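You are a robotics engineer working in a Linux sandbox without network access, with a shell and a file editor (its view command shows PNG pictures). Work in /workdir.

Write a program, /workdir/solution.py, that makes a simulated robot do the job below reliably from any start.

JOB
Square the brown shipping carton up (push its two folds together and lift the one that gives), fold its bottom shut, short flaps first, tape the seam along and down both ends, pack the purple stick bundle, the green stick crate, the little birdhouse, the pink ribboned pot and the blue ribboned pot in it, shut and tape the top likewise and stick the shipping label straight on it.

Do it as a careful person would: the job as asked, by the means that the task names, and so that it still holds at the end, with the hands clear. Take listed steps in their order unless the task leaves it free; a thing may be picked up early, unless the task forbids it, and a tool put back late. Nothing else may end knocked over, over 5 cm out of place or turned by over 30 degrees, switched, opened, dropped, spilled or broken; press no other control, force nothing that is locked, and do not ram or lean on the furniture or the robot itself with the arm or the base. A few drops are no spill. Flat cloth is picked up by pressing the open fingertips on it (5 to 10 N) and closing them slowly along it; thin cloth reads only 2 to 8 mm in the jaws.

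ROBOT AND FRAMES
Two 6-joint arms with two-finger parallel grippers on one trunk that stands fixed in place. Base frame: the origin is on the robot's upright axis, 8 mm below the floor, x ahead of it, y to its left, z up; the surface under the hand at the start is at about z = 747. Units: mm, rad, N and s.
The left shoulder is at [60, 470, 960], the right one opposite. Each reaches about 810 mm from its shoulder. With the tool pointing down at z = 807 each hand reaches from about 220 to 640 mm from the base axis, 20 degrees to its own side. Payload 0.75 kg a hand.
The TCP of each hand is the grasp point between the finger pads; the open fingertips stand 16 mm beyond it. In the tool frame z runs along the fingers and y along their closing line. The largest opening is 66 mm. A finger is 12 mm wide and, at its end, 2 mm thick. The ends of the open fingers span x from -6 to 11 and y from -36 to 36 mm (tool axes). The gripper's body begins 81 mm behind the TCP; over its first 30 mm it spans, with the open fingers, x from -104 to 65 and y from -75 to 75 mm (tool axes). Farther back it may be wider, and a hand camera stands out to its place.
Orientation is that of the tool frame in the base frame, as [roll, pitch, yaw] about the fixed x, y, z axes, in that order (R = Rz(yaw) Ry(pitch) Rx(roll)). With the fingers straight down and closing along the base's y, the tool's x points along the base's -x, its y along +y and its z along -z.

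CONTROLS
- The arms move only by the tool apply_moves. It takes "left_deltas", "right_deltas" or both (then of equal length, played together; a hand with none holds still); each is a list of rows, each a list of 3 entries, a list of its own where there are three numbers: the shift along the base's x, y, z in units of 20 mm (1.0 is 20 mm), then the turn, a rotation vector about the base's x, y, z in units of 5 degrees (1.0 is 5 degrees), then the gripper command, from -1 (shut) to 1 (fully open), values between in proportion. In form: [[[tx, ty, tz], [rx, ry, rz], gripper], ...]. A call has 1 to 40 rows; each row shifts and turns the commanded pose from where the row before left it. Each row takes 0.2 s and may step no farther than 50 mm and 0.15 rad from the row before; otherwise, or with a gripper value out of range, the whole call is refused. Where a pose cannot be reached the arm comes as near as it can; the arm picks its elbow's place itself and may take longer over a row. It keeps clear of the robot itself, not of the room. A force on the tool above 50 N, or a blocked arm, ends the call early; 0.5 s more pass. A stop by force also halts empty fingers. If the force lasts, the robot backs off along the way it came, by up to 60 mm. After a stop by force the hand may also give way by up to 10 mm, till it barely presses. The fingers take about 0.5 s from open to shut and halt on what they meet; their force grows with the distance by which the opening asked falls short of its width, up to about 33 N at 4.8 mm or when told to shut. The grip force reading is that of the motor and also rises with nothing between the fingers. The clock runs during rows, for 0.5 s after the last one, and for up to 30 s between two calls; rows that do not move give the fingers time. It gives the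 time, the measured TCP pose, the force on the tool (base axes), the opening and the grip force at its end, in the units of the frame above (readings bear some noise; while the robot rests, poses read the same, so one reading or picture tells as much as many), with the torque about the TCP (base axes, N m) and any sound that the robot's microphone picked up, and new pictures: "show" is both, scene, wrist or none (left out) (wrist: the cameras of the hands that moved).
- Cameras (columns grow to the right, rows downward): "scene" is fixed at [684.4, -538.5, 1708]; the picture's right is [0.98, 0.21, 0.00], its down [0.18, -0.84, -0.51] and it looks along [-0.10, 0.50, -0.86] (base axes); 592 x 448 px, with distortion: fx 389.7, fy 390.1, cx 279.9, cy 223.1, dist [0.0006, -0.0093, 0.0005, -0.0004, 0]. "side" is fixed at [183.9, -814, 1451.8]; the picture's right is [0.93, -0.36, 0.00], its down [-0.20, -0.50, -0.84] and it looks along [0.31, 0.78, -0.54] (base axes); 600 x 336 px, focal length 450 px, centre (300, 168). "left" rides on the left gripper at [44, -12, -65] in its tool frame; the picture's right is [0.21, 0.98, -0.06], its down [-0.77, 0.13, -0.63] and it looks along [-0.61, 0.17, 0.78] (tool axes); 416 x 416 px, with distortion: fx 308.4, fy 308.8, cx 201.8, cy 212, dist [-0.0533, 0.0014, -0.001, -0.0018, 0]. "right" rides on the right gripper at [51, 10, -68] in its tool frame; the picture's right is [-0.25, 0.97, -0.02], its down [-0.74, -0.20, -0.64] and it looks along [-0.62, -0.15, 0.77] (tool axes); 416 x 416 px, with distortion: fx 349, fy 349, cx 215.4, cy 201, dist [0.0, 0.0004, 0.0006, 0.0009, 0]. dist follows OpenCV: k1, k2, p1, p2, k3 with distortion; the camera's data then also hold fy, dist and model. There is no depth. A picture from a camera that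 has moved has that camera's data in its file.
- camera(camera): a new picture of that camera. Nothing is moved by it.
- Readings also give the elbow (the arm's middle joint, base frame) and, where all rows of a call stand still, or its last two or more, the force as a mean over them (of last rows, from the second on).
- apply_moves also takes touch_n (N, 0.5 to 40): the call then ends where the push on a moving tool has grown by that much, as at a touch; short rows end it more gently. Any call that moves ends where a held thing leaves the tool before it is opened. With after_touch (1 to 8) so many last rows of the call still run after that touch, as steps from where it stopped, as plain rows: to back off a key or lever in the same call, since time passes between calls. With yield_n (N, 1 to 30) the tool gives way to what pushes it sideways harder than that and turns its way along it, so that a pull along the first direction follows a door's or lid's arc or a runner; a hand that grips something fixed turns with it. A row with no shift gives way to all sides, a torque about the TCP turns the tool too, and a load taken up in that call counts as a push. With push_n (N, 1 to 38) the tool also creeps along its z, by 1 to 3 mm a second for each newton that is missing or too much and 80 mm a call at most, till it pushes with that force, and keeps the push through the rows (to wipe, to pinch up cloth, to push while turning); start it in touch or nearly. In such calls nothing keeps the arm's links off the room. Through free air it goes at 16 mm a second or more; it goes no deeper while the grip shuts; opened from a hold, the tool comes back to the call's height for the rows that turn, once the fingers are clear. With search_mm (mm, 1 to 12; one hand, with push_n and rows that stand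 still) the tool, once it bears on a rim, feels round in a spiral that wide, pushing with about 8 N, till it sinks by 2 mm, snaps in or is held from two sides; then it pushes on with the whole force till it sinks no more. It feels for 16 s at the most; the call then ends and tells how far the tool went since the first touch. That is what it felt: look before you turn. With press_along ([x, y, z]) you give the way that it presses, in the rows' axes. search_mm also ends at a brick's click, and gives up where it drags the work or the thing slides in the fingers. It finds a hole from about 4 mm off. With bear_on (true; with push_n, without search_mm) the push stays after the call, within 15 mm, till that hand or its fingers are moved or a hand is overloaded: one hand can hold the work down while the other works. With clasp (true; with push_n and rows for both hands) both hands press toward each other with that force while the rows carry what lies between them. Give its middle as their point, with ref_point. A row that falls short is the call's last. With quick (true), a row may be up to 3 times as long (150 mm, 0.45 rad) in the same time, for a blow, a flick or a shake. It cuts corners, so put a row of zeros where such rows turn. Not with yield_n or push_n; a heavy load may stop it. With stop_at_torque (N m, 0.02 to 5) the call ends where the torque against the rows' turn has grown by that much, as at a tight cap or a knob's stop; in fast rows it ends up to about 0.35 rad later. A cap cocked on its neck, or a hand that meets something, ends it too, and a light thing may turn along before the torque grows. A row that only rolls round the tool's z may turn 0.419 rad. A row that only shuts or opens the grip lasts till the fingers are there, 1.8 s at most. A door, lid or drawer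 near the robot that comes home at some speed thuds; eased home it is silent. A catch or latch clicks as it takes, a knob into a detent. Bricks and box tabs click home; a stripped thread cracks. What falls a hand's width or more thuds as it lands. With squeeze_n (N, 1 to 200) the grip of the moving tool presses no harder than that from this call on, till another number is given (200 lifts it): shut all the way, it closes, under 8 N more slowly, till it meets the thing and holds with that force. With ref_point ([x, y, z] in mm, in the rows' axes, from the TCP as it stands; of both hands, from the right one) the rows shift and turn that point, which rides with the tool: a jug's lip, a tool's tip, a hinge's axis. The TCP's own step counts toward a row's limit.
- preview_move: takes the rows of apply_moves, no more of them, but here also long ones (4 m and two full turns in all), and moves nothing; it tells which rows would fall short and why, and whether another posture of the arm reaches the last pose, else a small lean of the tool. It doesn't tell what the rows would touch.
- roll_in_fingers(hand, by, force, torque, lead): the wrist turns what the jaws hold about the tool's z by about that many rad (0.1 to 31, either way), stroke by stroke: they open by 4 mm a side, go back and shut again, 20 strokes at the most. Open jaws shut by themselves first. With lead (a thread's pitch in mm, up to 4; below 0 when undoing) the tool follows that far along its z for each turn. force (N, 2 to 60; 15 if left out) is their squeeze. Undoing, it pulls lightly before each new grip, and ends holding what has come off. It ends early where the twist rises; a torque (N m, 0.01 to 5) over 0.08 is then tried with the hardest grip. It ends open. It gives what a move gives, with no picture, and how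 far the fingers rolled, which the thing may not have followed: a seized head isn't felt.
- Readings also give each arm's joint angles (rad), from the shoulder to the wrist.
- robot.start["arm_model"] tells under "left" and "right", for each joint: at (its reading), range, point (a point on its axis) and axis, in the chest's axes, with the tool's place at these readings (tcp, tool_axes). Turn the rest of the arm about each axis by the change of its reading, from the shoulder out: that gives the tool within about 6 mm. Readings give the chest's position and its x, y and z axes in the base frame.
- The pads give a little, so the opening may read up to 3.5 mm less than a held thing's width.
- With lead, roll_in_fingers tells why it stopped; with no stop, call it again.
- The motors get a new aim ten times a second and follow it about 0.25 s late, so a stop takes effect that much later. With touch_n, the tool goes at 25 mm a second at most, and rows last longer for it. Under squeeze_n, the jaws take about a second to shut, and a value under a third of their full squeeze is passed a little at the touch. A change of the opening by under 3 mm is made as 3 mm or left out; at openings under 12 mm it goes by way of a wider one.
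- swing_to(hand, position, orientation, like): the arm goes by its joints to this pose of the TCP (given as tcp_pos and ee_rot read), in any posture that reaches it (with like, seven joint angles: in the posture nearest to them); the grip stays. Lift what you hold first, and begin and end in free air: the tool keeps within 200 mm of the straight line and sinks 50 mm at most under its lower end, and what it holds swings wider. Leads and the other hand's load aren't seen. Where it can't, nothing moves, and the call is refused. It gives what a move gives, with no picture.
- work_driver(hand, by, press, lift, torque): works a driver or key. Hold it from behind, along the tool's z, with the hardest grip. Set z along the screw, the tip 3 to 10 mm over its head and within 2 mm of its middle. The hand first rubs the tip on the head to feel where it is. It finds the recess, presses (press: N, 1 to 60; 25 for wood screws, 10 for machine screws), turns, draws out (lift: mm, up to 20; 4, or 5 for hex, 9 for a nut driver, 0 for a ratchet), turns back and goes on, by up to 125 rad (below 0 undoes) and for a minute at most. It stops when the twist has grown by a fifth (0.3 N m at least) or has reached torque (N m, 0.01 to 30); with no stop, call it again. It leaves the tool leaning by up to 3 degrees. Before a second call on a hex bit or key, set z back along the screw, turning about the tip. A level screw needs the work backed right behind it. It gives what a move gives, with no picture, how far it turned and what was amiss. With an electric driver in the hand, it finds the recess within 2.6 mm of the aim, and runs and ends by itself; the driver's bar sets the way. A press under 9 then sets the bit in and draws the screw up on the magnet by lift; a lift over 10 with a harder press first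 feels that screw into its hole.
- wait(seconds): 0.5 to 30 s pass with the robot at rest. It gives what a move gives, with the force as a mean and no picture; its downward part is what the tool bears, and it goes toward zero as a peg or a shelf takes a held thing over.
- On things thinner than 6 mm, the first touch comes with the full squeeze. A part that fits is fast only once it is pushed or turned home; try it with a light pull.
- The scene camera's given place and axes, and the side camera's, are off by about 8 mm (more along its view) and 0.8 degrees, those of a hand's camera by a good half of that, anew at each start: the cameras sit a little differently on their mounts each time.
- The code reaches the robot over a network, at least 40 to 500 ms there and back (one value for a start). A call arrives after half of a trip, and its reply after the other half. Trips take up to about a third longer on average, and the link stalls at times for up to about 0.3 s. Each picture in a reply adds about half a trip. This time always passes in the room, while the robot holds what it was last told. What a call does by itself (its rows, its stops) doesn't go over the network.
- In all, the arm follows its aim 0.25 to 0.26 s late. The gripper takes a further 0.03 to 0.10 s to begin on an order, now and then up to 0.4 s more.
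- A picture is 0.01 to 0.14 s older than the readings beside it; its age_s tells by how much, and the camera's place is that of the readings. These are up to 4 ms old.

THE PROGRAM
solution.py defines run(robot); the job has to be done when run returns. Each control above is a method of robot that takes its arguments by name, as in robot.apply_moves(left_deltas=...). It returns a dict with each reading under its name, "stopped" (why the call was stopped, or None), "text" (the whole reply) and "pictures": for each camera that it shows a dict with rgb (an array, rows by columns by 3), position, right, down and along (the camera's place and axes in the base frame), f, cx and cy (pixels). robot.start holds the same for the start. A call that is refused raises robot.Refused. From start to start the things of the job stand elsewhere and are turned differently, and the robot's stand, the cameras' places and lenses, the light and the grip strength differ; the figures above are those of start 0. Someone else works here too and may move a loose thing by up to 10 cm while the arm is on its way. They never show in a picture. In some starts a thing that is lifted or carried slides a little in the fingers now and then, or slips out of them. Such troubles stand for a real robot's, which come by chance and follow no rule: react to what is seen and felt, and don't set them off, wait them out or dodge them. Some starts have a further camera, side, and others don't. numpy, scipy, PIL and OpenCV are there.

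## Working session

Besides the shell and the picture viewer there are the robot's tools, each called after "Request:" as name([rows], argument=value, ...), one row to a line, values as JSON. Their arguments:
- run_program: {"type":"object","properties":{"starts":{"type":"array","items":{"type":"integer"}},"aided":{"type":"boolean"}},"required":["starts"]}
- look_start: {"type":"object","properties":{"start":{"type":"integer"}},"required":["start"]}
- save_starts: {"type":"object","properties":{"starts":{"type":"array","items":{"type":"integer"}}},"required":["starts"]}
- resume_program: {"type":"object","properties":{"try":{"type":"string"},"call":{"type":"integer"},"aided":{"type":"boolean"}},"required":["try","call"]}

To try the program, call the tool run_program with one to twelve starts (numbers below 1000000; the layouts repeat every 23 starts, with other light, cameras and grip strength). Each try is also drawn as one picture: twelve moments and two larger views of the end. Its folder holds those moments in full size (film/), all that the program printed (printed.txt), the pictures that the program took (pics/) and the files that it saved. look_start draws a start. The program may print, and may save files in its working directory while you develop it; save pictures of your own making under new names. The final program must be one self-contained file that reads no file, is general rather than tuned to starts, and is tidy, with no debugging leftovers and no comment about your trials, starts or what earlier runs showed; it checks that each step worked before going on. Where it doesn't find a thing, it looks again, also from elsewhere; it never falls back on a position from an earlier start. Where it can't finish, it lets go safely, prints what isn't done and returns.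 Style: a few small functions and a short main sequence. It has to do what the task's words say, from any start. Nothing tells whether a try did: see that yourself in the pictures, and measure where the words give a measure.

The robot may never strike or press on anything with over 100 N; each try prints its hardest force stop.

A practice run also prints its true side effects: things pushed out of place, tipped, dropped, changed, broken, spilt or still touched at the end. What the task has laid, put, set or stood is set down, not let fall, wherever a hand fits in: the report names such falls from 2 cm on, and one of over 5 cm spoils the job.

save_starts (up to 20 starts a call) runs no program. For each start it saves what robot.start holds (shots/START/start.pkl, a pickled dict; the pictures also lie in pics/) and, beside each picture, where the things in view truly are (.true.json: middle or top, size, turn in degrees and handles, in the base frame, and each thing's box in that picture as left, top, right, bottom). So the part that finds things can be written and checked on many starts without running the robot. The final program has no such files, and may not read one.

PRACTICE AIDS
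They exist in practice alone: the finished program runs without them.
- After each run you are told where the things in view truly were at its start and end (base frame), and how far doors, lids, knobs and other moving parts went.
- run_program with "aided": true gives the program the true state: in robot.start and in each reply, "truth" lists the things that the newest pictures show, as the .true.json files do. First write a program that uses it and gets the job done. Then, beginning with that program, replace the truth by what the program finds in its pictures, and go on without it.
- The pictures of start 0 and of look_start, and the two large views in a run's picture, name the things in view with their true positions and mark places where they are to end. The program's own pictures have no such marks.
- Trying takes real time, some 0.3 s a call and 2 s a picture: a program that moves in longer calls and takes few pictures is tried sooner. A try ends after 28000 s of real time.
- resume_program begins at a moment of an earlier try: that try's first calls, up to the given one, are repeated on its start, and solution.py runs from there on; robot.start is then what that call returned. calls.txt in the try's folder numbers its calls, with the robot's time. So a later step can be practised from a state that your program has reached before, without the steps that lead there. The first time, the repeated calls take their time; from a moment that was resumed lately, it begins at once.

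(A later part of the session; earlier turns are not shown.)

Request:
run_program(starts=[81,82,85,86,87,88,89,90,91,92,94,96], aided=true)

```text
start 81: the program ran to its end; ended at 2550 s after 1132 calls; force stops 0; side effects: none; picture: runs/141_start81/film.png
truly, at the start (base frame, mm): brown shipping carton middle [411.0, -45.0, 736.0], turned -89.0 degrees; purple stick bundle middle [348.0, 142.0, 747.0], turned -1.0 degrees; brown shipping carton inside top [366.0, -46.0, 823.0], turned -89.0 degrees; green stick crate middle [478.0, 143.0, 751.0], turned 172.0 degrees; little birdhouse middle [693.0, 225.0, 766.0], turned 152.0 degrees; pink ribboned pot middle [613.0, 132.0, 765.0], turned 163.0 degrees; blue ribboned pot middle [479.0, 243.0, 765.0], turned -62.0 degrees; shipping label middle [658.0, -422.0, 810.0], turned -87.0 degrees; brown shipping carton back bottom flap middle [318.0, -216.0, 746.0], turned to 0.0 degrees (shut 90.0, open 0.0); brown shipping carton front bottom flap middle [317.0, -46.0, 736.0], turned to 0.0 degrees (shut 90.0, open 0.0); brown shipping carton back wall middle [412.0, -215.0, 746.0], turned to 178.0 degrees (shut 90.0, open 0.0); brown shipping carton left bottom flap middle [320.0, -11.0, 743.0], turned to 0.0 degrees (shut 90.0, open 0.0); brown shipping carton right bottom flap middle [323.0, -251.0, 739.0], turned to -0.0 degrees (shut 90.0, open 0.0); brown shipping carton left wall middle [410.0, -10.0, 743.0], turned to 2.0 degrees (shut 90.0, open 0.0); brown shipping carton right wall middle [413.0, -251.0, 739.0], turned to 2.0 degrees (shut 90.0, open 0.0); brown shipping carton back top flap middle [506.0, -215.0, 746.0], turned to 0.0 degrees (shut 90.0, open 0.0)
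truly, at the end (base frame, mm): brown shipping carton middle [447.0, 20.0, 787.0], turned -42.0 degrees; purple stick bundle middle [389.0, -76.0, 753.0], turned -88.0 degrees; brown shipping carton inside top [388.0, -44.0, 742.0], turned -42.0 degrees; green stick crate middle [334.0, 3.0, 758.0], turned 14.0 degrees; little birdhouse middle [469.0, -68.0, 773.0], turned 168.0 degrees; pink ribboned pot middle [399.0, 15.0, 780.0], turned -107.0 degrees; blue ribboned pot middle [349.0, -80.0, 769.0], turned 124.0 degrees; shipping label middle [354.0, -66.0, 840.0], turned 48.0 degrees; red tape gun middle [427.0, -463.0, 764.0], turned 41.0 degrees; teal satin reel middle [408.0, -674.0, 743.0], turned -93.0 degrees; brown shipping carton back top flap middle [362.0, -79.0, 838.0], turned to 90.1 degrees (shut 90.0, open 0.0); brown shipping carton back wall middle [333.0, -111.0, 787.0], turned to 91.4 degrees (shut 90.0, open 0.0); brown shipping carton right top flap middle [447.0, -99.0, 834.0], turned to 89.8 degrees (shut 90.0, open 0.0)
truly, parts that move: brown shipping carton back bottom flap turns from 90 (shut) to 0 (open) degrees: 0 at the start, -4 to 90.3 on the way, 90 at the end; brown shipping carton front bottom flap turns from 90 (shut) to 0 (open) degrees: 0 at the start, 0 to 90.3 on the way, 90 at the end; brown shipping carton back wall turns from 90 (shut) to 0 (open) degrees: 178 at the start, 90.1 to 178 on the way, 91.4 at the end; brown shipping carton left bottom flap turns from 90 (shut) to 0 (open) degrees: 0 at the start, 0 to 98.1 on the way, 89.7 at the end; brown shipping carton right bottom flap turns from 90 (shut) to 0 (open) degrees: -0 at the start, -0 to 97.8 on the way, 89.7 at the end; brown shipping carton left wall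 turns from 90 (shut) to 0 (open) degrees: 2 at the start, 2 to 89.9 on the way, 88.6 at the end; brown shipping carton right wall turns from 90 (shut) to 0 (open) degrees: 2 at the start, 2 to 89.9 on the way, 88.6 at the end; brown shipping carton back top flap turns from 90 (shut) to 0 (open) degrees: 0 at the start, -81.8 to 90.3 on the way, 90.1 at the end

start 82: the program ran to its end; ended at 1990 s after 863 calls; force stops 0; side effects: none; picture: runs/141_start82/film.png
truly, at the start (base frame, mm): brown shipping carton middle [444.0, 91.0, 750.0], turned -79.0 degrees; purple stick bundle middle [652.0, 373.0, 760.0], turned 122.0 degrees; brown shipping carton inside top [400.0, 83.0, 837.0], turned -79.0 degrees; green stick crate middle [414.0, 322.0, 764.0], turned -8.0 degrees; little birdhouse middle [365.0, 420.0, 779.0], turned -122.0 degrees; pink ribboned pot middle [509.0, 397.0, 779.0], turned 141.0 degrees; blue ribboned pot middle [548.0, 270.0, 779.0], turned -89.0 degrees; shipping label middle [711.0, -287.0, 824.0], turned -47.0 degrees; brown shipping carton back bottom flap middle [384.0, -93.0, 760.0], turned to 0.0 degrees (shut 90.0, open 0.0); brown shipping carton right bottom flap middle [394.0, -127.0, 753.0], turned to -0.0 degrees (shut 90.0, open 0.0); brown shipping carton back wall middle [476.0, -75.0, 760.0], turned to 178.0 degrees (shut 90.0, open 0.0); brown shipping carton front bottom flap middle [352.0, 74.0, 750.0], turned to 0.0 degrees (shut 90.0, open 0.0); brown shipping carton left bottom flap middle [349.0, 109.0, 757.0], turned to 0.0 degrees (shut 90.0, open 0.0); brown shipping carton left wall middle [438.0, 126.0, 757.0], turned to 2.0 degrees (shut 90.0, open 0.0); brown shipping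 carton back top flap middle [568.0, -58.0, 760.0], turned to 0.0 degrees (shut 90.0, open 0.0); brown shipping carton right top flap middle [571.0, -93.0, 753.0], turned to -0.0 degrees (shut 90.0, open 0.0)
truly, at the end (base frame, mm): brown shipping carton middle [427.0, 13.0, 801.0], turned -48.0 degrees; purple stick bundle middle [386.0, -93.0, 767.0], turned 117.0 degrees; brown shipping carton inside top [363.0, -46.0, 756.0], turned -48.0 degrees; green stick crate middle [306.0, -23.0, 772.0], turned 178.0 degrees; little birdhouse middle [382.0, 9.0, 786.0], turned -134.0 degrees; pink ribboned pot middle [509.0, 397.0, 779.0], turned 141.0 degrees; blue ribboned pot middle [548.0, 270.0, 779.0], turned -89.0 degrees; shipping label middle [711.0, -287.0, 824.0], turned -47.0 degrees; red tape gun middle [355.0, -367.0, 777.0], turned -8.0 degrees; brown shipping carton back top flap middle [283.0, -127.0, 885.0], turned to -39.5 degrees (shut 90.0, open 0.0); brown shipping carton right top flap middle [466.0, -157.0, 881.0], turned to -38.6 degrees (shut 90.0, open 0.0); teal satin reel middle [490.0, -507.0, 756.0], turned -84.0 degrees; brown shipping carton left top flap middle [264.0, 60.0, 882.0], turned to -37.0 degrees (shut 90.0, open 0.0); orange satin reel middle [503.0, -585.0, 756.0], turned -84.0 degrees; brown shipping carton back wall middle [303.0, -109.0, 801.0], turned to 92.1 degrees (shut 90.0, open 0.0); brown shipping carton right wall middle [447.0, -138.0, 801.0], turned to 87.9 degrees (shut 90.0, open 0.0)
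truly, parts that move: brown shipping carton back bottom flap turns from 90 (shut) to 0 (open) degrees: 0 at the start, -4 to 90.3 on the way, 90 at the end; brown shipping carton right bottom flap turns from 90 (shut) to 0 (open) degrees: -0 at the start, -0 to 97 on the way, 89.7 at the end; brown shipping carton back wall turns from 90 (shut) to 0 (open) degrees: 178 at the start, 90.3 to 178 on the way, 92.1 at the end; brown shipping carton front bottom flap turns from 90 (shut) to 0 (open) degrees: 0 at the start, 0 to 90.3 on the way, 90 at the end; brown shipping carton left bottom flap turns from 90 (shut) to 0 (open) degrees: 0 at the start, 0 to 98.1 on the way, 89.7 at the end; brown shipping carton left wall turns from 90 (shut) to 0 (open) degrees: 2 at the start, 2 to 89.7 on the way, 87.9 at the end; brown shipping carton back top flap turns from 90 (shut) to 0 (open) degrees: 0 at the start, -79.8 to 1.3 on the way, -39.5 at the end; brown shipping carton right top flap turns from 90 (shut) to 0 (open) degrees: -0 at the start, -78.4 to 22.3 on the way, -38.6 at the end

start 85: the program ran to its end; ended at 2917 s after 1258 calls; force stops 0; side effects: pc carton front top is still touched; pc gun is still touched; picture: runs/141_start85/film.png
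truly, at the start (base frame, mm): brown shipping carton middle [384.0, 20.0, 739.0], turned -96.0 degrees; purple stick bundle middle [402.0, 236.0, 749.0], turned 18.0 degrees; brown shipping carton inside top [339.0, 25.0, 826.0], turned -96.0 degrees; green stick crate middle [511.0, 323.0, 753.0], turned 30.0 degrees; little birdhouse middle [654.0, 341.0, 768.0], turned 2.0 degrees; pink ribboned pot middle [608.0, 270.0, 768.0], turned 102.0 degrees; blue ribboned pot middle [604.0, 122.0, 768.0], turned -81.0 degrees; shipping label middle [721.0, -366.0, 812.0], turned -83.0 degrees; brown shipping carton back wall middle [365.0, -149.0, 749.0], turned to 178.0 degrees (shut 90.0, open 0.0); brown shipping carton back bottom flap middle [272.0, -138.0, 749.0], turned to 0.0 degrees (shut 90.0, open 0.0); brown shipping carton back top flap middle [458.0, -159.0, 749.0], turned to 0.0 degrees (shut 90.0, open 0.0); brown shipping carton front bottom flap middle [290.0, 30.0, 739.0], turned to 0.0 degrees (shut 90.0, open 0.0); brown shipping carton left wall middle [388.0, 55.0, 746.0], turned to 2.0 degrees (shut 90.0, open 0.0); brown shipping carton left bottom flap middle [298.0, 65.0, 746.0], turned to 0.0 degrees (shut 90.0, open 0.0); brown shipping carton front top flap middle [477.0, 10.0, 739.0], turned to 0.0 degrees (shut 90.0, open 0.0); brown shipping carton left top flap middle [477.0, 45.0, 746.0], turned to 0.0 degrees (shut 90.0, open 0.0)
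truly, at the end (base frame, mm): brown shipping carton middle [440.0, 25.0, 789.0], turned -30.0 degrees; purple stick bundle middle [374.0, -32.0, 756.0], turned 179.0 degrees; green stick crate middle [427.0, -93.0, 760.0], turned 119.0 degrees; little birdhouse middle [481.0, -56.0, 775.0], turned 89.0 degrees; pink ribboned pot middle [384.0, 19.0, 775.0], turned 146.0 degrees; blue ribboned pot middle [354.0, -86.0, 773.0], turned -156.0 degrees; shipping label middle [721.0, -366.0, 812.0], turned -83.0 degrees; brown shipping carton front top flap middle [419.0, -13.0, 840.0], turned to 90.1 degrees (shut 90.0, open 0.0); red tape gun middle [231.0, 48.0, 961.0], turned -36.0 degrees; brown shipping carton left top flap middle [329.0, -11.0, 836.0], turned to 89.8 degrees (shut 90.0, open 0.0); brown shipping carton back top flap middle [376.0, -89.0, 841.0], turned to 89.5 degrees (shut 90.0, open 0.0); brown shipping carton left wall middle [292.0, 10.0, 789.0], turned to 89.6 degrees (shut 90.0, open 0.0); brown shipping carton front bottom flap middle [419.0, -13.0, 739.0], turned to 90.0 degrees (shut 90.0, open 0.0); brown shipping carton left bottom flap middle [329.0, -11.0, 743.0], turned to 89.7 degrees (shut 90.0, open 0.0); brown shipping carton back bottom flap middle [376.0, -89.0, 739.0], turned to 90.0 degrees (shut 90.0, open 0.0); brown shipping carton back wall middle [354.0, -126.0, 789.0], turned to 90.4 degrees (shut 90.0, open 0.0)
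truly, parts that move: brown shipping carton back wall turns from 90 (shut) to 0 (open) degrees: 178 at the start, 89.3 to 178 on the way, 90.4 at the end; brown shipping carton back bottom flap turns from 90 (shut) to 0 (open) degrees: 0 at the start, -4.1 to 90.3 on the way, 90 at the end; brown shipping carton back top flap turns from 90 (shut) to 0 (open) degrees: 0 at the start, -81 to 90.3 on the way, 89.5 at the end; brown shipping carton front bottom flap turns from 90 (shut) to 0 (open) degrees: 0 at the start, 0 to 90.3 on the way, 90 at the end; brown shipping carton left wall turns from 90 (shut) to 0 (open) degrees: 2 at the start, 2 to 90.7 on the way, 89.6 at the end; brown shipping carton left bottom flap turns from 90 (shut) to 0 (open) degrees: 0 at the start, 0 to 99.9 on the way, 89.7 at the end; brown shipping carton front top flap turns from 90 (shut) to 0 (open) degrees: 0 at the start, -81.3 to 90.3 on the way, 90.1 at the end; brown shipping carton left top flap turns from 90 (shut) to 0 (open) degrees: 0 at the start, -76.8 to 94.3 on the way, 89.8 at the end

start 86: the program ran to its end; ended at 2508 s after 1165 calls; force stops 0; side effects: none; picture: runs/141_start86/film.png
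truly, at the start (base frame, mm): brown shipping carton middle [445.0, 88.0, 736.0], turned -83.0 degrees; purple stick bundle middle [526.0, 286.0, 747.0], turned 154.0 degrees; brown shipping carton inside top [400.0, 82.0, 823.0], turned -83.0 degrees; green stick crate middle [582.0, 342.0, 751.0], turned 142.0 degrees; little birdhouse middle [645.0, 234.0, 766.0], turned 29.0 degrees; pink ribboned pot middle [732.0, 263.0, 765.0], turned 120.0 degrees; blue ribboned pot middle [416.0, 310.0, 765.0], turned 159.0 degrees; shipping label middle [658.0, -364.0, 810.0], turned -120.0 degrees; brown shipping carton back bottom flap middle [372.0, -92.0, 746.0], turned to 0.0 degrees (shut 90.0, open 0.0); brown shipping carton back wall middle [465.0, -81.0, 746.0], turned to 178.0 degrees (shut 90.0, open 0.0); brown shipping carton front bottom flap middle [351.0, 76.0, 736.0], turned to 0.0 degrees (shut 90.0, open 0.0); brown shipping carton left bottom flap middle [351.0, 112.0, 743.0], turned to 0.0 degrees (shut 90.0, open 0.0); brown shipping carton left wall middle [440.0, 123.0, 743.0], turned to 2.0 degrees (shut 90.0, open 0.0); brown shipping carton back top flap middle [558.0, -70.0, 746.0], turned to 0.0 degrees (shut 90.0, open 0.0); brown shipping carton front top flap middle [538.0, 99.0, 736.0], turned to 0.0 degrees (shut 90.0, open 0.0); brown shipping carton left top flap middle [530.0, 134.0, 743.0], turned to 0.0 degrees (shut 90.0, open 0.0)
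truly, at the end (base frame, mm): brown shipping carton middle [443.0, 14.0, 787.0], turned -42.0 degrees; purple stick bundle middle [345.0, -15.0, 754.0], turned 124.0 degrees; brown shipping carton inside top [384.0, -50.0, 742.0], turned -42.0 degrees; green stick crate middle [438.0, -81.0, 758.0], turned 152.0 degrees; little birdhouse middle [404.0, 5.0, 772.0], turned 123.0 degrees; pink ribboned pot middle [370.0, -95.0, 771.0], turned 41.0 degrees; blue ribboned pot middle [307.0, -44.0, 772.0], turned 12.0 degrees; shipping label middle [352.0, -79.0, 840.0], turned 48.0 degrees; red tape gun middle [417.0, -338.0, 764.0], turned 1.0 degrees; teal satin reel middle [429.0, -553.0, 743.0], turned -94.0 degrees; orange satin reel middle [429.0, -632.0, 743.0], turned -94.0 degrees; brown shipping carton back top flap middle [356.0, -84.0, 838.0], turned to 90.2 degrees (shut 90.0, open 0.0); brown shipping carton back wall middle [327.0, -115.0, 787.0], turned to 90.8 degrees (shut 90.0, open 0.0)
truly, parts that move: brown shipping carton back bottom flap turns from 90 (shut) to 0 (open) degrees: 0 at the start, -4.9 to 90.3 on the way, 90 at the end; brown shipping carton back wall turns from 90 (shut) to 0 (open) degrees: 178 at the start, 90.4 to 178 on the way, 90.8 at the end; brown shipping carton front bottom flap turns from 90 (shut) to 0 (open) degrees: 0 at the start, 0 to 90.3 on the way, 90 at the end; brown shipping carton left bottom flap turns from 90 (shut) to 0 (open) degrees: 0 at the start, 0 to 95.3 on the way, 89.7 at the end; brown shipping carton left wall turns from 90 (shut) to 0 (open) degrees: 2 at the start, 2 to 89.6 on the way, 89.2 at the end; brown shipping carton back top flap turns from 90 (shut) to 0 (open) degrees: 0 at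 the start, -82.8 to 90.3 on the way, 90.2 at the end; brown shipping carton front top flap turns from 90 (shut) to 0 (open) degrees: 0 at the start, -82.4 to 90.3 on the way, 90.2 at the end; brown shipping carton left top flap turns from 90 (shut) to 0 (open) degrees: 0 at the start, -79 to 96.1 on the way, 89.9 at the end

start 87: the program ran to its end; ended at 1078 s after 518 calls; force stops 0; side effects: none; picture: runs/141_start87/film.png
truly, at the start (base frame, mm): purple stick bundle middle [492.0, 294.0, 747.0], turned 3.0 degrees; brown shipping carton inside top [412.0, 100.0, 824.0], turned -116.0 degrees; green stick crate middle [344.0, 274.0, 751.0], turned 174.0 degrees; little birdhouse middle [615.0, 180.0, 766.0], turned -106.0 degrees; pink ribboned pot middle [515.0, 364.0, 766.0], turned 72.0 degrees; blue ribboned pot middle [405.0, 358.0, 766.0], turned 121.0 degrees; shipping label middle [586.0, -337.0, 810.0], turned -110.0 degrees; brown shipping carton back wall middle [379.0, -72.0, 747.0], turned to 178.0 degrees (shut 90.0, open 0.0); brown shipping carton back bottom flap middle [294.0, -32.0, 747.0], turned to 0.0 degrees (shut 90.0, open 0.0); brown shipping carton right wall middle [363.0, -104.0, 740.0], turned to 2.0 degrees (shut 90.0, open 0.0); brown shipping carton back top flap middle [463.0, -113.0, 747.0], turned to 0.0 degrees (shut 90.0, open 0.0); brown shipping carton right top flap middle [445.0, -143.0, 740.0], turned to -0.0 degrees (shut 90.0, open 0.0); brown shipping carton left bottom flap middle [386.0, 151.0, 744.0], turned to 0.0 degrees (shut 90.0, open 0.0); brown shipping carton front bottom flap middle [368.0, 121.0, 737.0], turned to 0.0 degrees (shut 90.0, open 0.0); brown shipping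 carton left wall middle [468.0, 112.0, 744.0], turned to 2.0 degrees (shut 90.0, open 0.0); brown shipping carton front top flap middle [537.0, 40.0, 737.0], turned to 0.0 degrees (shut 90.0, open 0.0)
truly, at the end (base frame, mm): brown shipping carton middle [368.0, -100.0, 872.0], turned -39.0 degrees; purple stick bundle middle [492.0, 294.0, 747.0], turned 3.0 degrees; brown shipping carton inside top [422.0, -32.0, 916.0], turned -39.0 degrees; green stick crate middle [344.0, 274.0, 751.0], turned 174.0 degrees; little birdhouse middle [616.0, 183.0, 766.0], turned -111.0 degrees; pink ribboned pot middle [515.0, 364.0, 766.0], turned 72.0 degrees; blue ribboned pot middle [405.0, 358.0, 766.0], turned 121.0 degrees; shipping label middle [586.0, -337.0, 810.0], turned -110.0 degrees; red tape gun middle [370.0, -336.0, 764.0], turned -50.0 degrees; teal satin reel middle [291.0, -557.0, 743.0], turned -96.0 degrees; orange satin reel middle [287.0, -635.0, 743.0], turned -96.0 degrees; brown shipping carton front bottom flap middle [395.0, -66.0, 922.0], turned to 90.2 degrees (shut 90.0, open 0.0); brown shipping carton right bottom flap middle [483.0, -81.0, 918.0], turned to 90.0 degrees (shut 90.0, open 0.0); brown shipping carton left wall middle [327.0, 45.0, 872.0], turned to 90.1 degrees (shut 90.0, open 0.0); brown shipping carton right wall middle [517.0, -108.0, 872.0], turned to 90.1 degrees (shut 90.0, open 0.0); brown shipping carton left bottom flap middle [361.0, 18.0, 918.0], turned to 90.0 degrees (shut 90.0, open 0.0)
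truly, parts that move: brown shipping carton back wall turns from 90 (shut) to 0 (open) degrees: 178 at the start, 89.8 to 178 on the way, 89.9 at the end; brown shipping carton back bottom flap turns from 90 (shut) to 0 (open) degrees: 0 at the start, -3.6 to 90.3 on the way, 90.3 at the end; brown shipping carton right wall turns from 90 (shut) to 0 (open) degrees: 2 at the start, 2 to 90.1 on the way, 90.1 at the end; brown shipping carton back top flap turns from 90 (shut) to 0 (open) degrees: 0 at the start, -1.2 to 0.9 on the way, -0.7 at the end; brown shipping carton right top flap turns from 90 (shut) to 0 (open) degrees: -0 at the start, -0 to -0 on the way, -0 at the end; brown shipping carton left bottom flap turns from 90 (shut) to 0 (open) degrees: 0 at the start, 0 to 98.2 on the way, 90 at the end; brown shipping carton front bottom flap turns from 90 (shut) to 0 (open) degrees: 0 at the start, 0 to 90.3 on the way, 90.2 at the end; brown shipping carton left wall turns from 90 (shut) to 0 (open) degrees: 2 at the start, 2 to 90.2 on the way, 90.1 at the end

start 88: the program ran to its end; ended at 2277 s after 1123 calls; force stops 0; side effects: none; picture: runs/141_start88/film.png
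truly, at the start (base frame, mm): brown shipping carton middle [426.0, 81.0, 737.0], turned -95.0 degrees; purple stick bundle middle [285.0, 307.0, 747.0], turned -72.0 degrees; brown shipping carton inside top [381.0, 85.0, 824.0], turned -95.0 degrees; green stick crate middle [371.0, 316.0, 751.0], turned -141.0 degrees; little birdhouse middle [620.0, -34.0, 766.0], turned -118.0 degrees; pink ribboned pot middle [599.0, 199.0, 766.0], turned 133.0 degrees; blue ribboned pot middle [535.0, 296.0, 766.0], turned -168.0 degrees; shipping label middle [672.0, -326.0, 811.0], turned -99.0 degrees; brown shipping carton back bottom flap middle [318.0, -80.0, 747.0], turned to 0.0 degrees (shut 90.0, open 0.0); brown shipping carton back wall middle [411.0, -88.0, 747.0], turned to 178.0 degrees (shut 90.0, open 0.0); brown shipping carton front bottom flap middle [332.0, 89.0, 737.0], turned to 0.0 degrees (shut 90.0, open 0.0); brown shipping carton back top flap middle [505.0, -96.0, 747.0], turned to 0.0 degrees (shut 90.0, open 0.0); brown shipping carton left bottom flap middle [339.0, 124.0, 744.0], turned to 0.0 degrees (shut 90.0, open 0.0); brown shipping carton left wall middle [429.0, 116.0, 744.0], turned to 2.0 degrees (shut 90.0, open 0.0); brown shipping carton front top flap middle [519.0, 73.0, 737.0], turned to 0.0 degrees (shut 90.0, open 0.0); brown shipping carton left top flap middle [518.0, 109.0, 744.0], turned to 0.0 degrees (shut 90.0, open 0.0)
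truly, at the end (base frame, mm): brown shipping carton middle [447.0, 16.0, 788.0], turned -44.0 degrees; purple stick bundle middle [361.0, -20.0, 754.0], turned -43.0 degrees; brown shipping carton inside top [387.0, -46.0, 743.0], turned -44.0 degrees; green stick crate middle [414.0, -107.0, 759.0], turned 106.0 degrees; little birdhouse middle [440.0, -29.0, 772.0], turned -134.0 degrees; pink ribboned pot middle [317.0, -47.0, 773.0], turned -16.0 degrees; blue ribboned pot middle [384.0, 18.0, 773.0], turned 72.0 degrees; shipping label middle [356.0, -73.0, 840.0], turned 46.0 degrees; red tape gun middle [430.0, -342.0, 764.0], turned -1.0 degrees; teal satin reel middle [398.0, -612.0, 743.0], turned -121.0 degrees; brown shipping carton back top flap middle [357.0, -78.0, 838.0], turned to 90.2 degrees (shut 90.0, open 0.0); orange satin reel middle [442.0, -655.0, 743.0], turned -88.0 degrees; brown shipping carton back wall middle [327.0, -109.0, 788.0], turned to 90.3 degrees (shut 90.0, open 0.0)
truly, parts that move: brown shipping carton back bottom flap turns from 90 (shut) to 0 (open) degrees: 0 at the start, -4.4 to 90.3 on the way, 90 at the end; brown shipping carton back wall turns from 90 (shut) to 0 (open) degrees: 178 at the start, 90.2 to 178 on the way, 90.3 at the end; brown shipping carton front bottom flap turns from 90 (shut) to 0 (open) degrees: 0 at the start, 0 to 90.3 on the way, 90 at the end; brown shipping carton back top flap turns from 90 (shut) to 0 (open) degrees: 0 at the start, -80.4 to 90.3 on the way, 90.2 at the end; brown shipping carton left bottom flap turns from 90 (shut) to 0 (open) degrees: 0 at the start, 0 to 97 on the way, 89.7 at the end; brown shipping carton left wall turns from 90 (shut) to 0 (open) degrees: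 2 at the start, 2 to 89.8 on the way, 89.7 at the end; brown shipping carton front top flap turns from 90 (shut) to 0 (open) degrees: 0 at the start, -81.8 to 90.3 on the way, 90.2 at the end; brown shipping carton left top flap turns from 90 (shut) to 0 (open) degrees: 0 at the start, -75.5 to 95 on the way, 89.9 at the end

start 89: the program ran to its end; ended at 2279 s after 1128 calls; force stops 0; side effects: none; picture: runs/141_start89/film.png
truly, at the start (base frame, mm): brown shipping carton middle [458.0, 158.0, 749.0], turned -87.0 degrees; purple stick bundle middle [251.0, 405.0, 759.0], turned -99.0 degrees; brown shipping carton inside top [413.0, 156.0, 836.0], turned -87.0 degrees; green stick crate middle [340.0, 338.0, 763.0], turned -150.0 degrees; little birdhouse middle [537.0, 339.0, 778.0], turned 109.0 degrees; pink ribboned pot middle [451.0, 423.0, 778.0], turned -64.0 degrees; blue ribboned pot middle [614.0, 267.0, 778.0], turned 35.0 degrees; shipping label middle [663.0, -253.0, 823.0], turned -84.0 degrees; brown shipping carton back bottom flap middle [373.0, -17.0, 759.0], turned to 0.0 degrees (shut 90.0, open 0.0); brown shipping carton back wall middle [467.0, -12.0, 759.0], turned to 178.0 degrees (shut 90.0, open 0.0); brown shipping carton front bottom flap middle [364.0, 153.0, 749.0], turned to 0.0 degrees (shut 90.0, open 0.0); brown shipping carton back top flap middle [560.0, -7.0, 759.0], turned to 0.0 degrees (shut 90.0, open 0.0); brown shipping carton left bottom flap middle [366.0, 188.0, 756.0], turned to 0.0 degrees (shut 90.0, open 0.0); red tape gun middle [426.0, -252.0, 776.0], turned 37.0 degrees; brown shipping carton left wall middle [456.0, 193.0, 756.0], turned to 2.0 degrees (shut 90.0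, open 0.0); brown shipping carton front top flap middle [551.0, 163.0, 749.0], turned to 0.0 degrees (shut 90.0, open 0.0)
truly, at the end (base frame, mm): brown shipping carton middle [443.0, 124.0, 800.0], turned -45.0 degrees; purple stick bundle middle [348.0, 103.0, 766.0], turned 149.0 degrees; brown shipping carton inside top [381.0, 63.0, 755.0], turned -45.0 degrees; green stick crate middle [371.0, 24.0, 769.0], turned 88.0 degrees; little birdhouse middle [450.0, 56.0, 785.0], turned 74.0 degrees; pink ribboned pot middle [312.0, 68.0, 785.0], turned 142.0 degrees; blue ribboned pot middle [380.0, 132.0, 785.0], turned 157.0 degrees; shipping label middle [344.0, 40.0, 852.0], turned 45.0 degrees; teal satin reel middle [475.0, -478.0, 755.0], turned -84.0 degrees; brown shipping carton left top flap middle [327.0, 119.0, 847.0], turned to 89.9 degrees (shut 90.0, open 0.0); red tape gun middle [425.0, -251.0, 776.0], turned 37.0 degrees; brown shipping carton left wall middle [296.0, 149.0, 800.0], turned to 89.0 degrees (shut 90.0, open 0.0); orange satin reel middle [489.0, -555.0, 755.0], turned -84.0 degrees; brown shipping carton front top flap middle [412.0, 94.0, 850.0], turned to 90.1 degrees (shut 90.0, open 0.0); ribbon post middle [496.0, -660.0, 801.0], turned -84.0 degrees
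truly, parts that move: brown shipping carton back bottom flap turns from 90 (shut) to 0 (open) degrees: 0 at the start, -4.2 to 90.3 on the way, 90 at the end; brown shipping carton back wall turns from 90 (shut) to 0 (open) degrees: 178 at the start, 90.4 to 178 on the way, 91 at the end; brown shipping carton front bottom flap turns from 90 (shut) to 0 (open) degrees: 0 at the start, 0 to 90.3 on the way, 90 at the end; brown shipping carton back top flap turns from 90 (shut) to 0 (open) degrees: 0 at the start, -82.7 to 90.3 on the way, 90.1 at the end; brown shipping carton left bottom flap turns from 90 (shut) to 0 (open) degrees: 0 at the start, 0 to 95.8 on the way, 89.7 at the end; brown shipping carton left wall turns from 90 (shut) to 0 (open) degrees: 2 at the start, 2 to 89.6 on the way, 89 at the end; brown shipping carton front top flap turns from 90 (shut) to 0 (open) degrees: 0 at the start, -81 to 90.3 on the way, 90.1 at the end; brown shipping carton left top flap turns from 90 (shut) to 0 (open) degrees: 0 at the start, -74.9 to 91.3 on the way, 89.9 at the end

start 90: the program ran to its end; ended at 2574 s after 1165 calls; force stops 0; side effects: none; picture: runs/141_start90/film.png
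truly, at the start (base frame, mm): brown shipping carton middle [481.0, -27.0, 742.0], turned -94.0 degrees; purple stick bundle middle [361.0, 184.0, 752.0], turned 114.0 degrees; brown shipping carton inside top [437.0, -24.0, 829.0], turned -94.0 degrees; green stick crate middle [460.0, 145.0, 756.0], turned -65.0 degrees; little birdhouse middle [517.0, 250.0, 771.0], turned -66.0 degrees; pink ribboned pot middle [659.0, 250.0, 771.0], turned -178.0 degrees; blue ribboned pot middle [637.0, 122.0, 771.0], turned -100.0 degrees; shipping label middle [648.0, -456.0, 815.0], turned -94.0 degrees; brown shipping carton left bottom flap middle [394.0, 15.0, 749.0], turned to 0.0 degrees (shut 90.0, open 0.0); brown shipping carton left wall middle [484.0, 8.0, 749.0], turned to 2.0 degrees (shut 90.0, open 0.0); brown shipping carton front bottom flap middle [387.0, -20.0, 742.0], turned to 0.0 degrees (shut 90.0, open 0.0); brown shipping carton back bottom flap middle [374.0, -189.0, 752.0], turned to 0.0 degrees (shut 90.0, open 0.0); brown shipping carton right bottom flap middle [375.0, -225.0, 745.0], turned to -0.0 degrees (shut 90.0, open 0.0); brown shipping carton left top flap middle [573.0, 1.0, 749.0], turned to 0.0 degrees (shut 90.0, open 0.0); brown shipping carton back wall middle [468.0, -196.0, 752.0], turned to 178.0 degrees (shut 90.0, open 0.0); brown shipping carton front top flap middle [575.0, -34.0, 742.0], turned to 0.0 degrees (shut 90.0, open 0.0)
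truly, at the end (base frame, mm): brown shipping carton middle [454.0, 17.0, 793.0], turned -41.0 degrees; purple stick bundle middle [360.0, -22.0, 759.0], turned -41.0 degrees; brown shipping carton inside top [397.0, -49.0, 748.0], turned -41.0 degrees; green stick crate middle [457.0, -68.0, 763.0], turned -13.0 degrees; little birdhouse middle [328.0, -56.0, 778.0], turned -131.0 degrees; pink ribboned pot middle [390.0, 18.0, 778.0], turned -94.0 degrees; blue ribboned pot middle [425.0, -120.0, 778.0], turned -147.0 degrees; shipping label middle [370.0, -75.0, 845.0], turned 49.0 degrees; red tape gun middle [429.0, -413.0, 769.0], turned 53.0 degrees; teal satin reel middle [421.0, -641.0, 748.0], turned -94.0 degrees; brown shipping carton back top flap middle [369.0, -83.0, 843.0], turned to 90.2 degrees (shut 90.0, open 0.0); brown shipping carton back wall middle [341.0, -116.0, 793.0], turned to 90.5 degrees (shut 90.0, open 0.0); brown shipping carton right top flap middle [457.0, -101.0, 839.0], turned to 89.9 degrees (shut 90.0, open 0.0)
truly, parts that move: brown shipping carton left bottom flap turns from 90 (shut) to 0 (open) degrees: 0 at the start, 0 to 96.1 on the way, 89.7 at the end; brown shipping carton left wall turns from 90 (shut) to 0 (open) degrees: 2 at the start, 2 to 89.6 on the way, 89.5 at the end; brown shipping carton front bottom flap turns from 90 (shut) to 0 (open) degrees: 0 at the start, 0 to 90.3 on the way, 90 at the end; brown shipping carton back bottom flap turns from 90 (shut) to 0 (open) degrees: 0 at the start, -4.4 to 90.3 on the way, 90 at the end; brown shipping carton right bottom flap turns from 90 (shut) to 0 (open) degrees: -0 at the start, -0 to 97.8 on the way, 89.7 at the end; brown shipping carton left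 top flap turns from 90 (shut) to 0 (open) degrees: 0 at the start, -76.7 to 94.9 on the way, 89.9 at the end; brown shipping carton back wall turns from 90 (shut) to 0 (open) degrees: 178 at the start, 90.4 to 178 on the way, 90.5 at the end; brown shipping carton front top flap turns from 90 (shut) to 0 (open) degrees: 0 at the start, -83 to 90.3 on the way, 90.2 at the end

start 91: the program ran to its end; ended at 2258 s after 1102 calls; force stops 0; side effects: none; picture: runs/141_start91/film.png
truly, at the start (base frame, mm): brown shipping carton middle [420.0, 40.0, 742.0], turned -86.0 degrees; purple stick bundle middle [542.0, 223.0, 752.0], turned 154.0 degrees; brown shipping carton inside top [376.0, 37.0, 828.0], turned -86.0 degrees; green stick crate middle [334.0, 312.0, 756.0], turned -3.0 degrees; little birdhouse middle [543.0, 333.0, 771.0], turned 179.0 degrees; pink ribboned pot middle [436.0, 221.0, 770.0], turned 112.0 degrees; blue ribboned pot middle [658.0, 209.0, 770.0], turned 115.0 degrees; shipping label middle [662.0, -297.0, 815.0], turned -119.0 degrees; brown shipping carton back bottom flap middle [340.0, -137.0, 752.0], turned to 0.0 degrees (shut 90.0, open 0.0); brown shipping carton front bottom flap middle [327.0, 33.0, 742.0], turned to 0.0 degrees (shut 90.0, open 0.0); brown shipping carton right bottom flap middle [347.0, -171.0, 745.0], turned to -0.0 degrees (shut 90.0, open 0.0); brown shipping carton left bottom flap middle [328.0, 68.0, 749.0], turned to 0.0 degrees (shut 90.0, open 0.0); brown shipping carton left wall middle [418.0, 75.0, 749.0], turned to 2.0 degrees (shut 90.0, open 0.0); brown shipping carton back wall middle [434.0, -129.0, 752.0], turned to 178.0 degrees (shut 90.0, open 0.0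); brown shipping carton left top flap middle [507.0, 82.0, 749.0], turned to 0.0 degrees (shut 90.0, open 0.0); brown shipping carton right wall middle [436.0, -164.0, 745.0], turned to 2.0 degrees (shut 90.0, open 0.0)
truly, at the end (base frame, mm): brown shipping carton middle [445.0, 17.0, 792.0], turned -40.0 degrees; purple stick bundle middle [410.0, -96.0, 759.0], turned 109.0 degrees; brown shipping carton inside top [388.0, -49.0, 748.0], turned -40.0 degrees; green stick crate middle [336.0, -13.0, 763.0], turned -178.0 degrees; little birdhouse middle [464.0, -59.0, 778.0], turned -102.0 degrees; pink ribboned pot middle [350.0, -79.0, 776.0], turned 2.0 degrees; blue ribboned pot middle [405.0, -1.0, 776.0], turned 136.0 degrees; shipping label middle [358.0, -72.0, 845.0], turned 50.0 degrees; red tape gun middle [421.0, -319.0, 769.0], turned 7.0 degrees; teal satin reel middle [357.0, -585.0, 748.0], turned -91.0 degrees; orange satin reel middle [416.0, -646.0, 748.0], turned -92.0 degrees; brown shipping carton back top flap middle [362.0, -84.0, 843.0], turned to 90.2 degrees (shut 90.0, open 0.0); brown shipping carton back wall middle [334.0, -117.0, 792.0], turned to 90.7 degrees (shut 90.0, open 0.0)
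truly, parts that move: brown shipping carton back bottom flap turns from 90 (shut) to 0 (open) degrees: 0 at the start, -3.8 to 90.3 on the way, 90 at the end; brown shipping carton front bottom flap turns from 90 (shut) to 0 (open) degrees: 0 at the start, 0 to 90.3 on the way, 90 at the end; brown shipping carton right bottom flap turns from 90 (shut) to 0 (open) degrees: -0 at the start, -0 to 97 on the way, 89.7 at the end; brown shipping carton left bottom flap turns from 90 (shut) to 0 (open) degrees: 0 at the start, 0 to 94.3 on the way, 89.7 at the end; brown shipping carton left wall turns from 90 (shut) to 0 (open) degrees: 2 at the start, 2 to 89.4 on the way, 89.3 at the end; brown shipping carton back wall turns from 90 (shut) to 0 (open) degrees: 178 at the start, 90.6 to 178 on the way, 90.7 at the end; brown shipping carton left top flap turns from 90 (shut) to 0 (open) degrees: 0 at the start, -75.5 to 97 on the way, 89.9 at the end; brown shipping carton right wall turns from 90 (shut) to 0 (open) degrees: 2 at the start, 2 to 89.4 on the way, 89.3 at the end

start 92: the program ran to its end; ended at 2642 s after 1026 calls; force stops 0; side effects: none; picture: runs/141_start92/film.png
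truly, at the start (base frame, mm): brown shipping carton middle [474.0, 54.0, 749.0], turned -103.0 degrees; purple stick bundle middle [516.0, 292.0, 759.0], turned -144.0 degrees; brown shipping carton inside top [430.0, 64.0, 836.0], turned -103.0 degrees; green stick crate middle [339.0, 274.0, 763.0], turned 88.0 degrees; little birdhouse middle [656.0, 253.0, 778.0], turned 127.0 degrees; pink ribboned pot middle [431.0, 318.0, 778.0], turned -156.0 degrees; blue ribboned pot middle [726.0, 272.0, 778.0], turned 133.0 degrees; shipping label middle [655.0, -393.0, 823.0], turned -79.0 degrees; brown shipping carton back bottom flap middle [344.0, -91.0, 759.0], turned to 0.0 degrees (shut 90.0, open 0.0); brown shipping carton right bottom flap middle [340.0, -126.0, 752.0], turned to -0.0 degrees (shut 90.0, open 0.0); brown shipping carton front bottom flap middle [382.0, 75.0, 749.0], turned to 0.0 degrees (shut 90.0, open 0.0); brown shipping carton back wall middle [435.0, -112.0, 759.0], turned to 178.0 degrees (shut 90.0, open 0.0); brown shipping carton left bottom flap middle [394.0, 108.0, 756.0], turned to 0.0 degrees (shut 90.0, open 0.0); brown shipping carton right wall middle [427.0, -146.0, 752.0], turned to 2.0 degrees (shut 90.0, open 0.0); brown shipping carton left wall middle [482.0, 88.0, 756.0], turned to 2.0 degrees (shut 90.0, open 0.0); brown shipping carton back top flap middle [527.0, -133.0, 759.0], turned to 0.0 degrees (shut 90.0, open 0.0)
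truly, at the end (base frame, mm): brown shipping carton middle [446.0, 23.0, 800.0], turned -37.0 degrees; purple stick bundle middle [353.0, -21.0, 767.0], turned 143.0 degrees; brown shipping carton inside top [394.0, -47.0, 755.0], turned -37.0 degrees; green stick crate middle [459.0, -61.0, 771.0], turned 173.0 degrees; little birdhouse middle [323.0, -61.0, 786.0], turned 52.0 degrees; blue ribboned pot middle [430.0, -120.0, 785.0], turned 70.0 degrees; shipping label middle [362.0, -77.0, 853.0], turned 52.0 degrees; red tape gun middle [427.0, -359.0, 776.0], turned 53.0 degrees; teal satin reel middle [421.0, -589.0, 755.0], turned -92.0 degrees; orange satin reel middle [423.0, -667.0, 755.0], turned -92.0 degrees; brown shipping carton back wall middle [344.0, -118.0, 800.0], turned to 91.0 degrees (shut 90.0, open 0.0); brown shipping carton back top flap middle [370.0, -83.0, 850.0], turned to 90.1 degrees (shut 90.0, open 0.0); brown shipping carton right top flap middle [457.0, -95.0, 847.0], turned to 89.8 degrees (shut 90.0, open 0.0)
truly, parts that move: brown shipping carton back bottom flap turns from 90 (shut) to 0 (open) degrees: 0 at the start, -4.6 to 90.3 on the way, 90 at the end; brown shipping carton right bottom flap turns from 90 (shut) to 0 (open) degrees: -0 at the start, -0 to 96.7 on the way, 89.7 at the end; brown shipping carton front bottom flap turns from 90 (shut) to 0 (open) degrees: 0 at the start, 0 to 90.3 on the way, 90 at the end; brown shipping carton back wall turns from 90 (shut) to 0 (open) degrees: 178 at the start, 90.2 to 178 on the way, 91 at the end; brown shipping carton left bottom flap turns from 90 (shut) to 0 (open) degrees: 0 at the start, 0 to 97 on the way, 89.7 at the end; brown shipping carton right wall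 turns from 90 (shut) to 0 (open) degrees: 2 at the start, 2 to 89.8 on the way, 89 at the end; brown shipping carton left wall turns from 90 (shut) to 0 (open) degrees: 2 at the start, 2 to 89.8 on the way, 89 at the end; brown shipping carton back top flap turns from 90 (shut) to 0 (open) degrees: 0 at the start, -81.8 to 90.3 on the way, 90.1 at the end

start 94: the program ran to its end; ended at 2425 s after 1106 calls; force stops 0; side effects: none; picture: runs/141_start94/film.png
truly, at the start (base frame, mm): purple stick bundle middle [250.0, 453.0, 745.0], turned 4.0 degrees; brown shipping carton inside top [237.0, 195.0, 821.0], turned -79.0 degrees; green stick crate middle [447.0, 301.0, 749.0], turned 70.0 degrees; little birdhouse middle [378.0, 403.0, 764.0], turned 108.0 degrees; pink ribboned pot middle [431.0, 450.0, 763.0], turned 63.0 degrees; blue ribboned pot middle [526.0, 440.0, 763.0], turned -73.0 degrees; shipping label middle [713.0, -205.0, 808.0], turned -102.0 degrees; brown shipping carton back wall middle [314.0, 37.0, 744.0], turned to 178.0 degrees (shut 90.0, open 0.0); brown shipping carton back bottom flap middle [222.0, 19.0, 744.0], turned to 0.0 degrees (shut 90.0, open 0.0); brown shipping carton back top flap middle [406.0, 55.0, 744.0], turned to 0.0 degrees (shut 90.0, open 0.0); brown shipping carton front bottom flap middle [188.0, 185.0, 735.0], turned to 0.0 degrees (shut 90.0, open 0.0); red tape gun middle [437.0, -189.0, 762.0], turned 89.0 degrees; brown shipping carton left wall middle [274.0, 238.0, 742.0], turned to 2.0 degrees (shut 90.0, open 0.0); brown shipping carton left bottom flap middle [185.0, 220.0, 742.0], turned to 0.0 degrees (shut 90.0, open 0.0); brown shipping carton front top flap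 middle [372.0, 222.0, 735.0], turned to 0.0 degrees (shut 90.0, open 0.0); brown shipping carton left top flap middle [362.0, 256.0, 742.0], turned to 0.0 degrees (shut 90.0, open 0.0)
truly, at the end (base frame, mm): brown shipping carton middle [442.0, 135.0, 785.0], turned -39.0 degrees; purple stick bundle middle [350.0, 96.0, 752.0], turned -39.0 degrees; little birdhouse middle [384.0, 137.0, 771.0], turned 140.0 degrees; pink ribboned pot middle [315.0, 56.0, 770.0], turned -103.0 degrees; blue ribboned pot middle [422.0, -10.0, 771.0], turned -157.0 degrees; shipping label middle [361.0, 44.0, 838.0], turned 51.0 degrees; teal satin reel middle [417.0, -452.0, 741.0], turned -85.0 degrees; orange satin reel middle [427.0, -529.0, 741.0], turned -86.0 degrees; brown shipping carton left top flap middle [326.0, 118.0, 832.0], turned to 89.9 degrees (shut 90.0, open 0.0); brown shipping carton left wall middle [293.0, 145.0, 785.0], turned to 89.9 degrees (shut 90.0, open 0.0); ribbon post middle [430.0, -634.0, 787.0], turned -86.0 degrees; brown shipping carton front top flap middle [415.0, 101.0, 836.0], turned to 90.1 degrees (shut 90.0, open 0.0); red tape gun middle [436.0, -187.0, 762.0], turned 89.0 degrees
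truly, parts that move: brown shipping carton back wall turns from 90 (shut) to 0 (open) degrees: 178 at the start, 89.8 to 178 on the way, 90.1 at the end; brown shipping carton back bottom flap turns from 90 (shut) to 0 (open) degrees: 0 at the start, -4.2 to 90.3 on the way, 90 at the end; brown shipping carton back top flap turns from 90 (shut) to 0 (open) degrees: 0 at the start, -80.1 to 90.3 on the way, 90.1 at the end; brown shipping carton front bottom flap turns from 90 (shut) to 0 (open) degrees: 0 at the start, 0 to 90.3 on the way, 90 at the end; brown shipping carton left wall turns from 90 (shut) to 0 (open) degrees: 2 at the start, 2 to 90.2 on the way, 89.9 at the end; brown shipping carton left bottom flap turns from 90 (shut) to 0 (open) degrees: 0 at the start, 0 to 95.5 on the way, 89.7 at the end; brown shipping carton front top flap turns from 90 (shut) to 0 (open) degrees: 0 at the start, -78.7 to 90.3 on the way, 90.1 at the end; brown shipping carton left top flap turns from 90 (shut) to 0 (open) degrees: 0 at the start, -75.9 to 94 on the way, 89.9 at the end

start 96: the program ran to its end; ended at 2684 s after 1142 calls; force stops 0; side effects: none; picture: runs/141_start96/film.png
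truly, at the start (base frame, mm): brown shipping carton middle [439.0, -19.0, 734.0], turned -89.0 degrees; purple stick bundle middle [437.0, 184.0, 744.0], turned 126.0 degrees; brown shipping carton inside top [394.0, -19.0, 821.0], turned -89.0 degrees; green stick crate middle [398.0, 299.0, 748.0], turned 15.0 degrees; little birdhouse middle [543.0, 166.0, 763.0], turned 143.0 degrees; pink ribboned pot middle [657.0, 174.0, 763.0], turned -171.0 degrees; blue ribboned pot middle [551.0, 295.0, 763.0], turned -49.0 degrees; shipping label middle [634.0, -390.0, 807.0], turned -94.0 degrees; brown shipping carton back bottom flap middle [347.0, -190.0, 744.0], turned to 0.0 degrees (shut 90.0, open 0.0); brown shipping carton front bottom flap middle [345.0, -20.0, 734.0], turned to 0.0 degrees (shut 90.0, open 0.0); brown shipping carton right bottom flap middle [351.0, -225.0, 737.0], turned to -0.0 degrees (shut 90.0, open 0.0); brown shipping carton back wall middle [441.0, -188.0, 744.0], turned to 178.0 degrees (shut 90.0, open 0.0); brown shipping carton left bottom flap middle [348.0, 16.0, 741.0], turned to 0.0 degrees (shut 90.0, open 0.0); brown shipping carton left wall middle [438.0, 17.0, 741.0], turned to 2.0 degrees (shut 90.0, open 0.0); brown shipping carton back top flap middle [534.0, -187.0, 744.0], turned to 0.0 degrees (shut 90.0, open 0.0); brown shipping carton right top flap middle [531.0, -222.0, 737.0], turned to -0.0 degrees (shut 90.0, open 0.0)
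truly, at the end (base frame, mm): brown shipping carton middle [441.0, 21.0, 785.0], turned -40.0 degrees; purple stick bundle middle [349.0, -15.0, 751.0], turned 141.0 degrees; brown shipping carton inside top [385.0, -46.0, 740.0], turned -40.0 degrees; green stick crate middle [411.0, -94.0, 755.0], turned -70.0 degrees; little birdhouse middle [394.0, 10.0, 770.0], turned -129.0 degrees; pink ribboned pot middle [467.0, -63.0, 770.0], turned -162.0 degrees; blue ribboned pot middle [318.0, -50.0, 770.0], turned -19.0 degrees; shipping label middle [358.0, -81.0, 837.0], turned 51.0 degrees; red tape gun middle [425.0, -382.0, 761.0], turned -16.0 degrees; teal satin reel middle [395.0, -628.0, 740.0], turned -95.0 degrees; brown shipping carton back top flap middle [359.0, -81.0, 835.0], turned to 90.2 degrees (shut 90.0, open 0.0); brown shipping carton back wall middle [331.0, -114.0, 785.0], turned to 90.7 degrees (shut 90.0, open 0.0); orange satin reel middle [394.0, -706.0, 740.0], turned -95.0 degrees
truly, parts that move: brown shipping carton back bottom flap turns from 90 (shut) to 0 (open) degrees: 0 at the start, -3.9 to 90.3 on the way, 90 at the end; brown shipping carton front bottom flap turns from 90 (shut) to 0 (open) degrees: 0 at the start, 0 to 90.3 on the way, 90 at the end; brown shipping carton right bottom flap turns from 90 (shut) to 0 (open) degrees: -0 at the start, -0 to 98.2 on the way, 89.7 at the end; brown shipping carton back wall turns from 90 (shut) to 0 (open) degrees: 178 at the start, 89.5 to 178 on the way, 90.7 at the end; brown shipping carton left bottom flap turns from 90 (shut) to 0 (open) degrees: 0 at the start, -1.3 to 96.7 on the way, 89.7 at the end; brown shipping carton left wall turns from 90 (shut) to 0 (open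) degrees: 2 at the start, 2 to 90.5 on the way, 89.3 at the end; brown shipping carton back top flap turns from 90 (shut) to 0 (open) degrees: 0 at the start, -80.8 to 90.3 on the way, 90.2 at the end; brown shipping carton right top flap turns from 90 (shut) to 0 (open) degrees: -0 at the start, -79.3 to 99.3 on the way, 89.9 at the end
```

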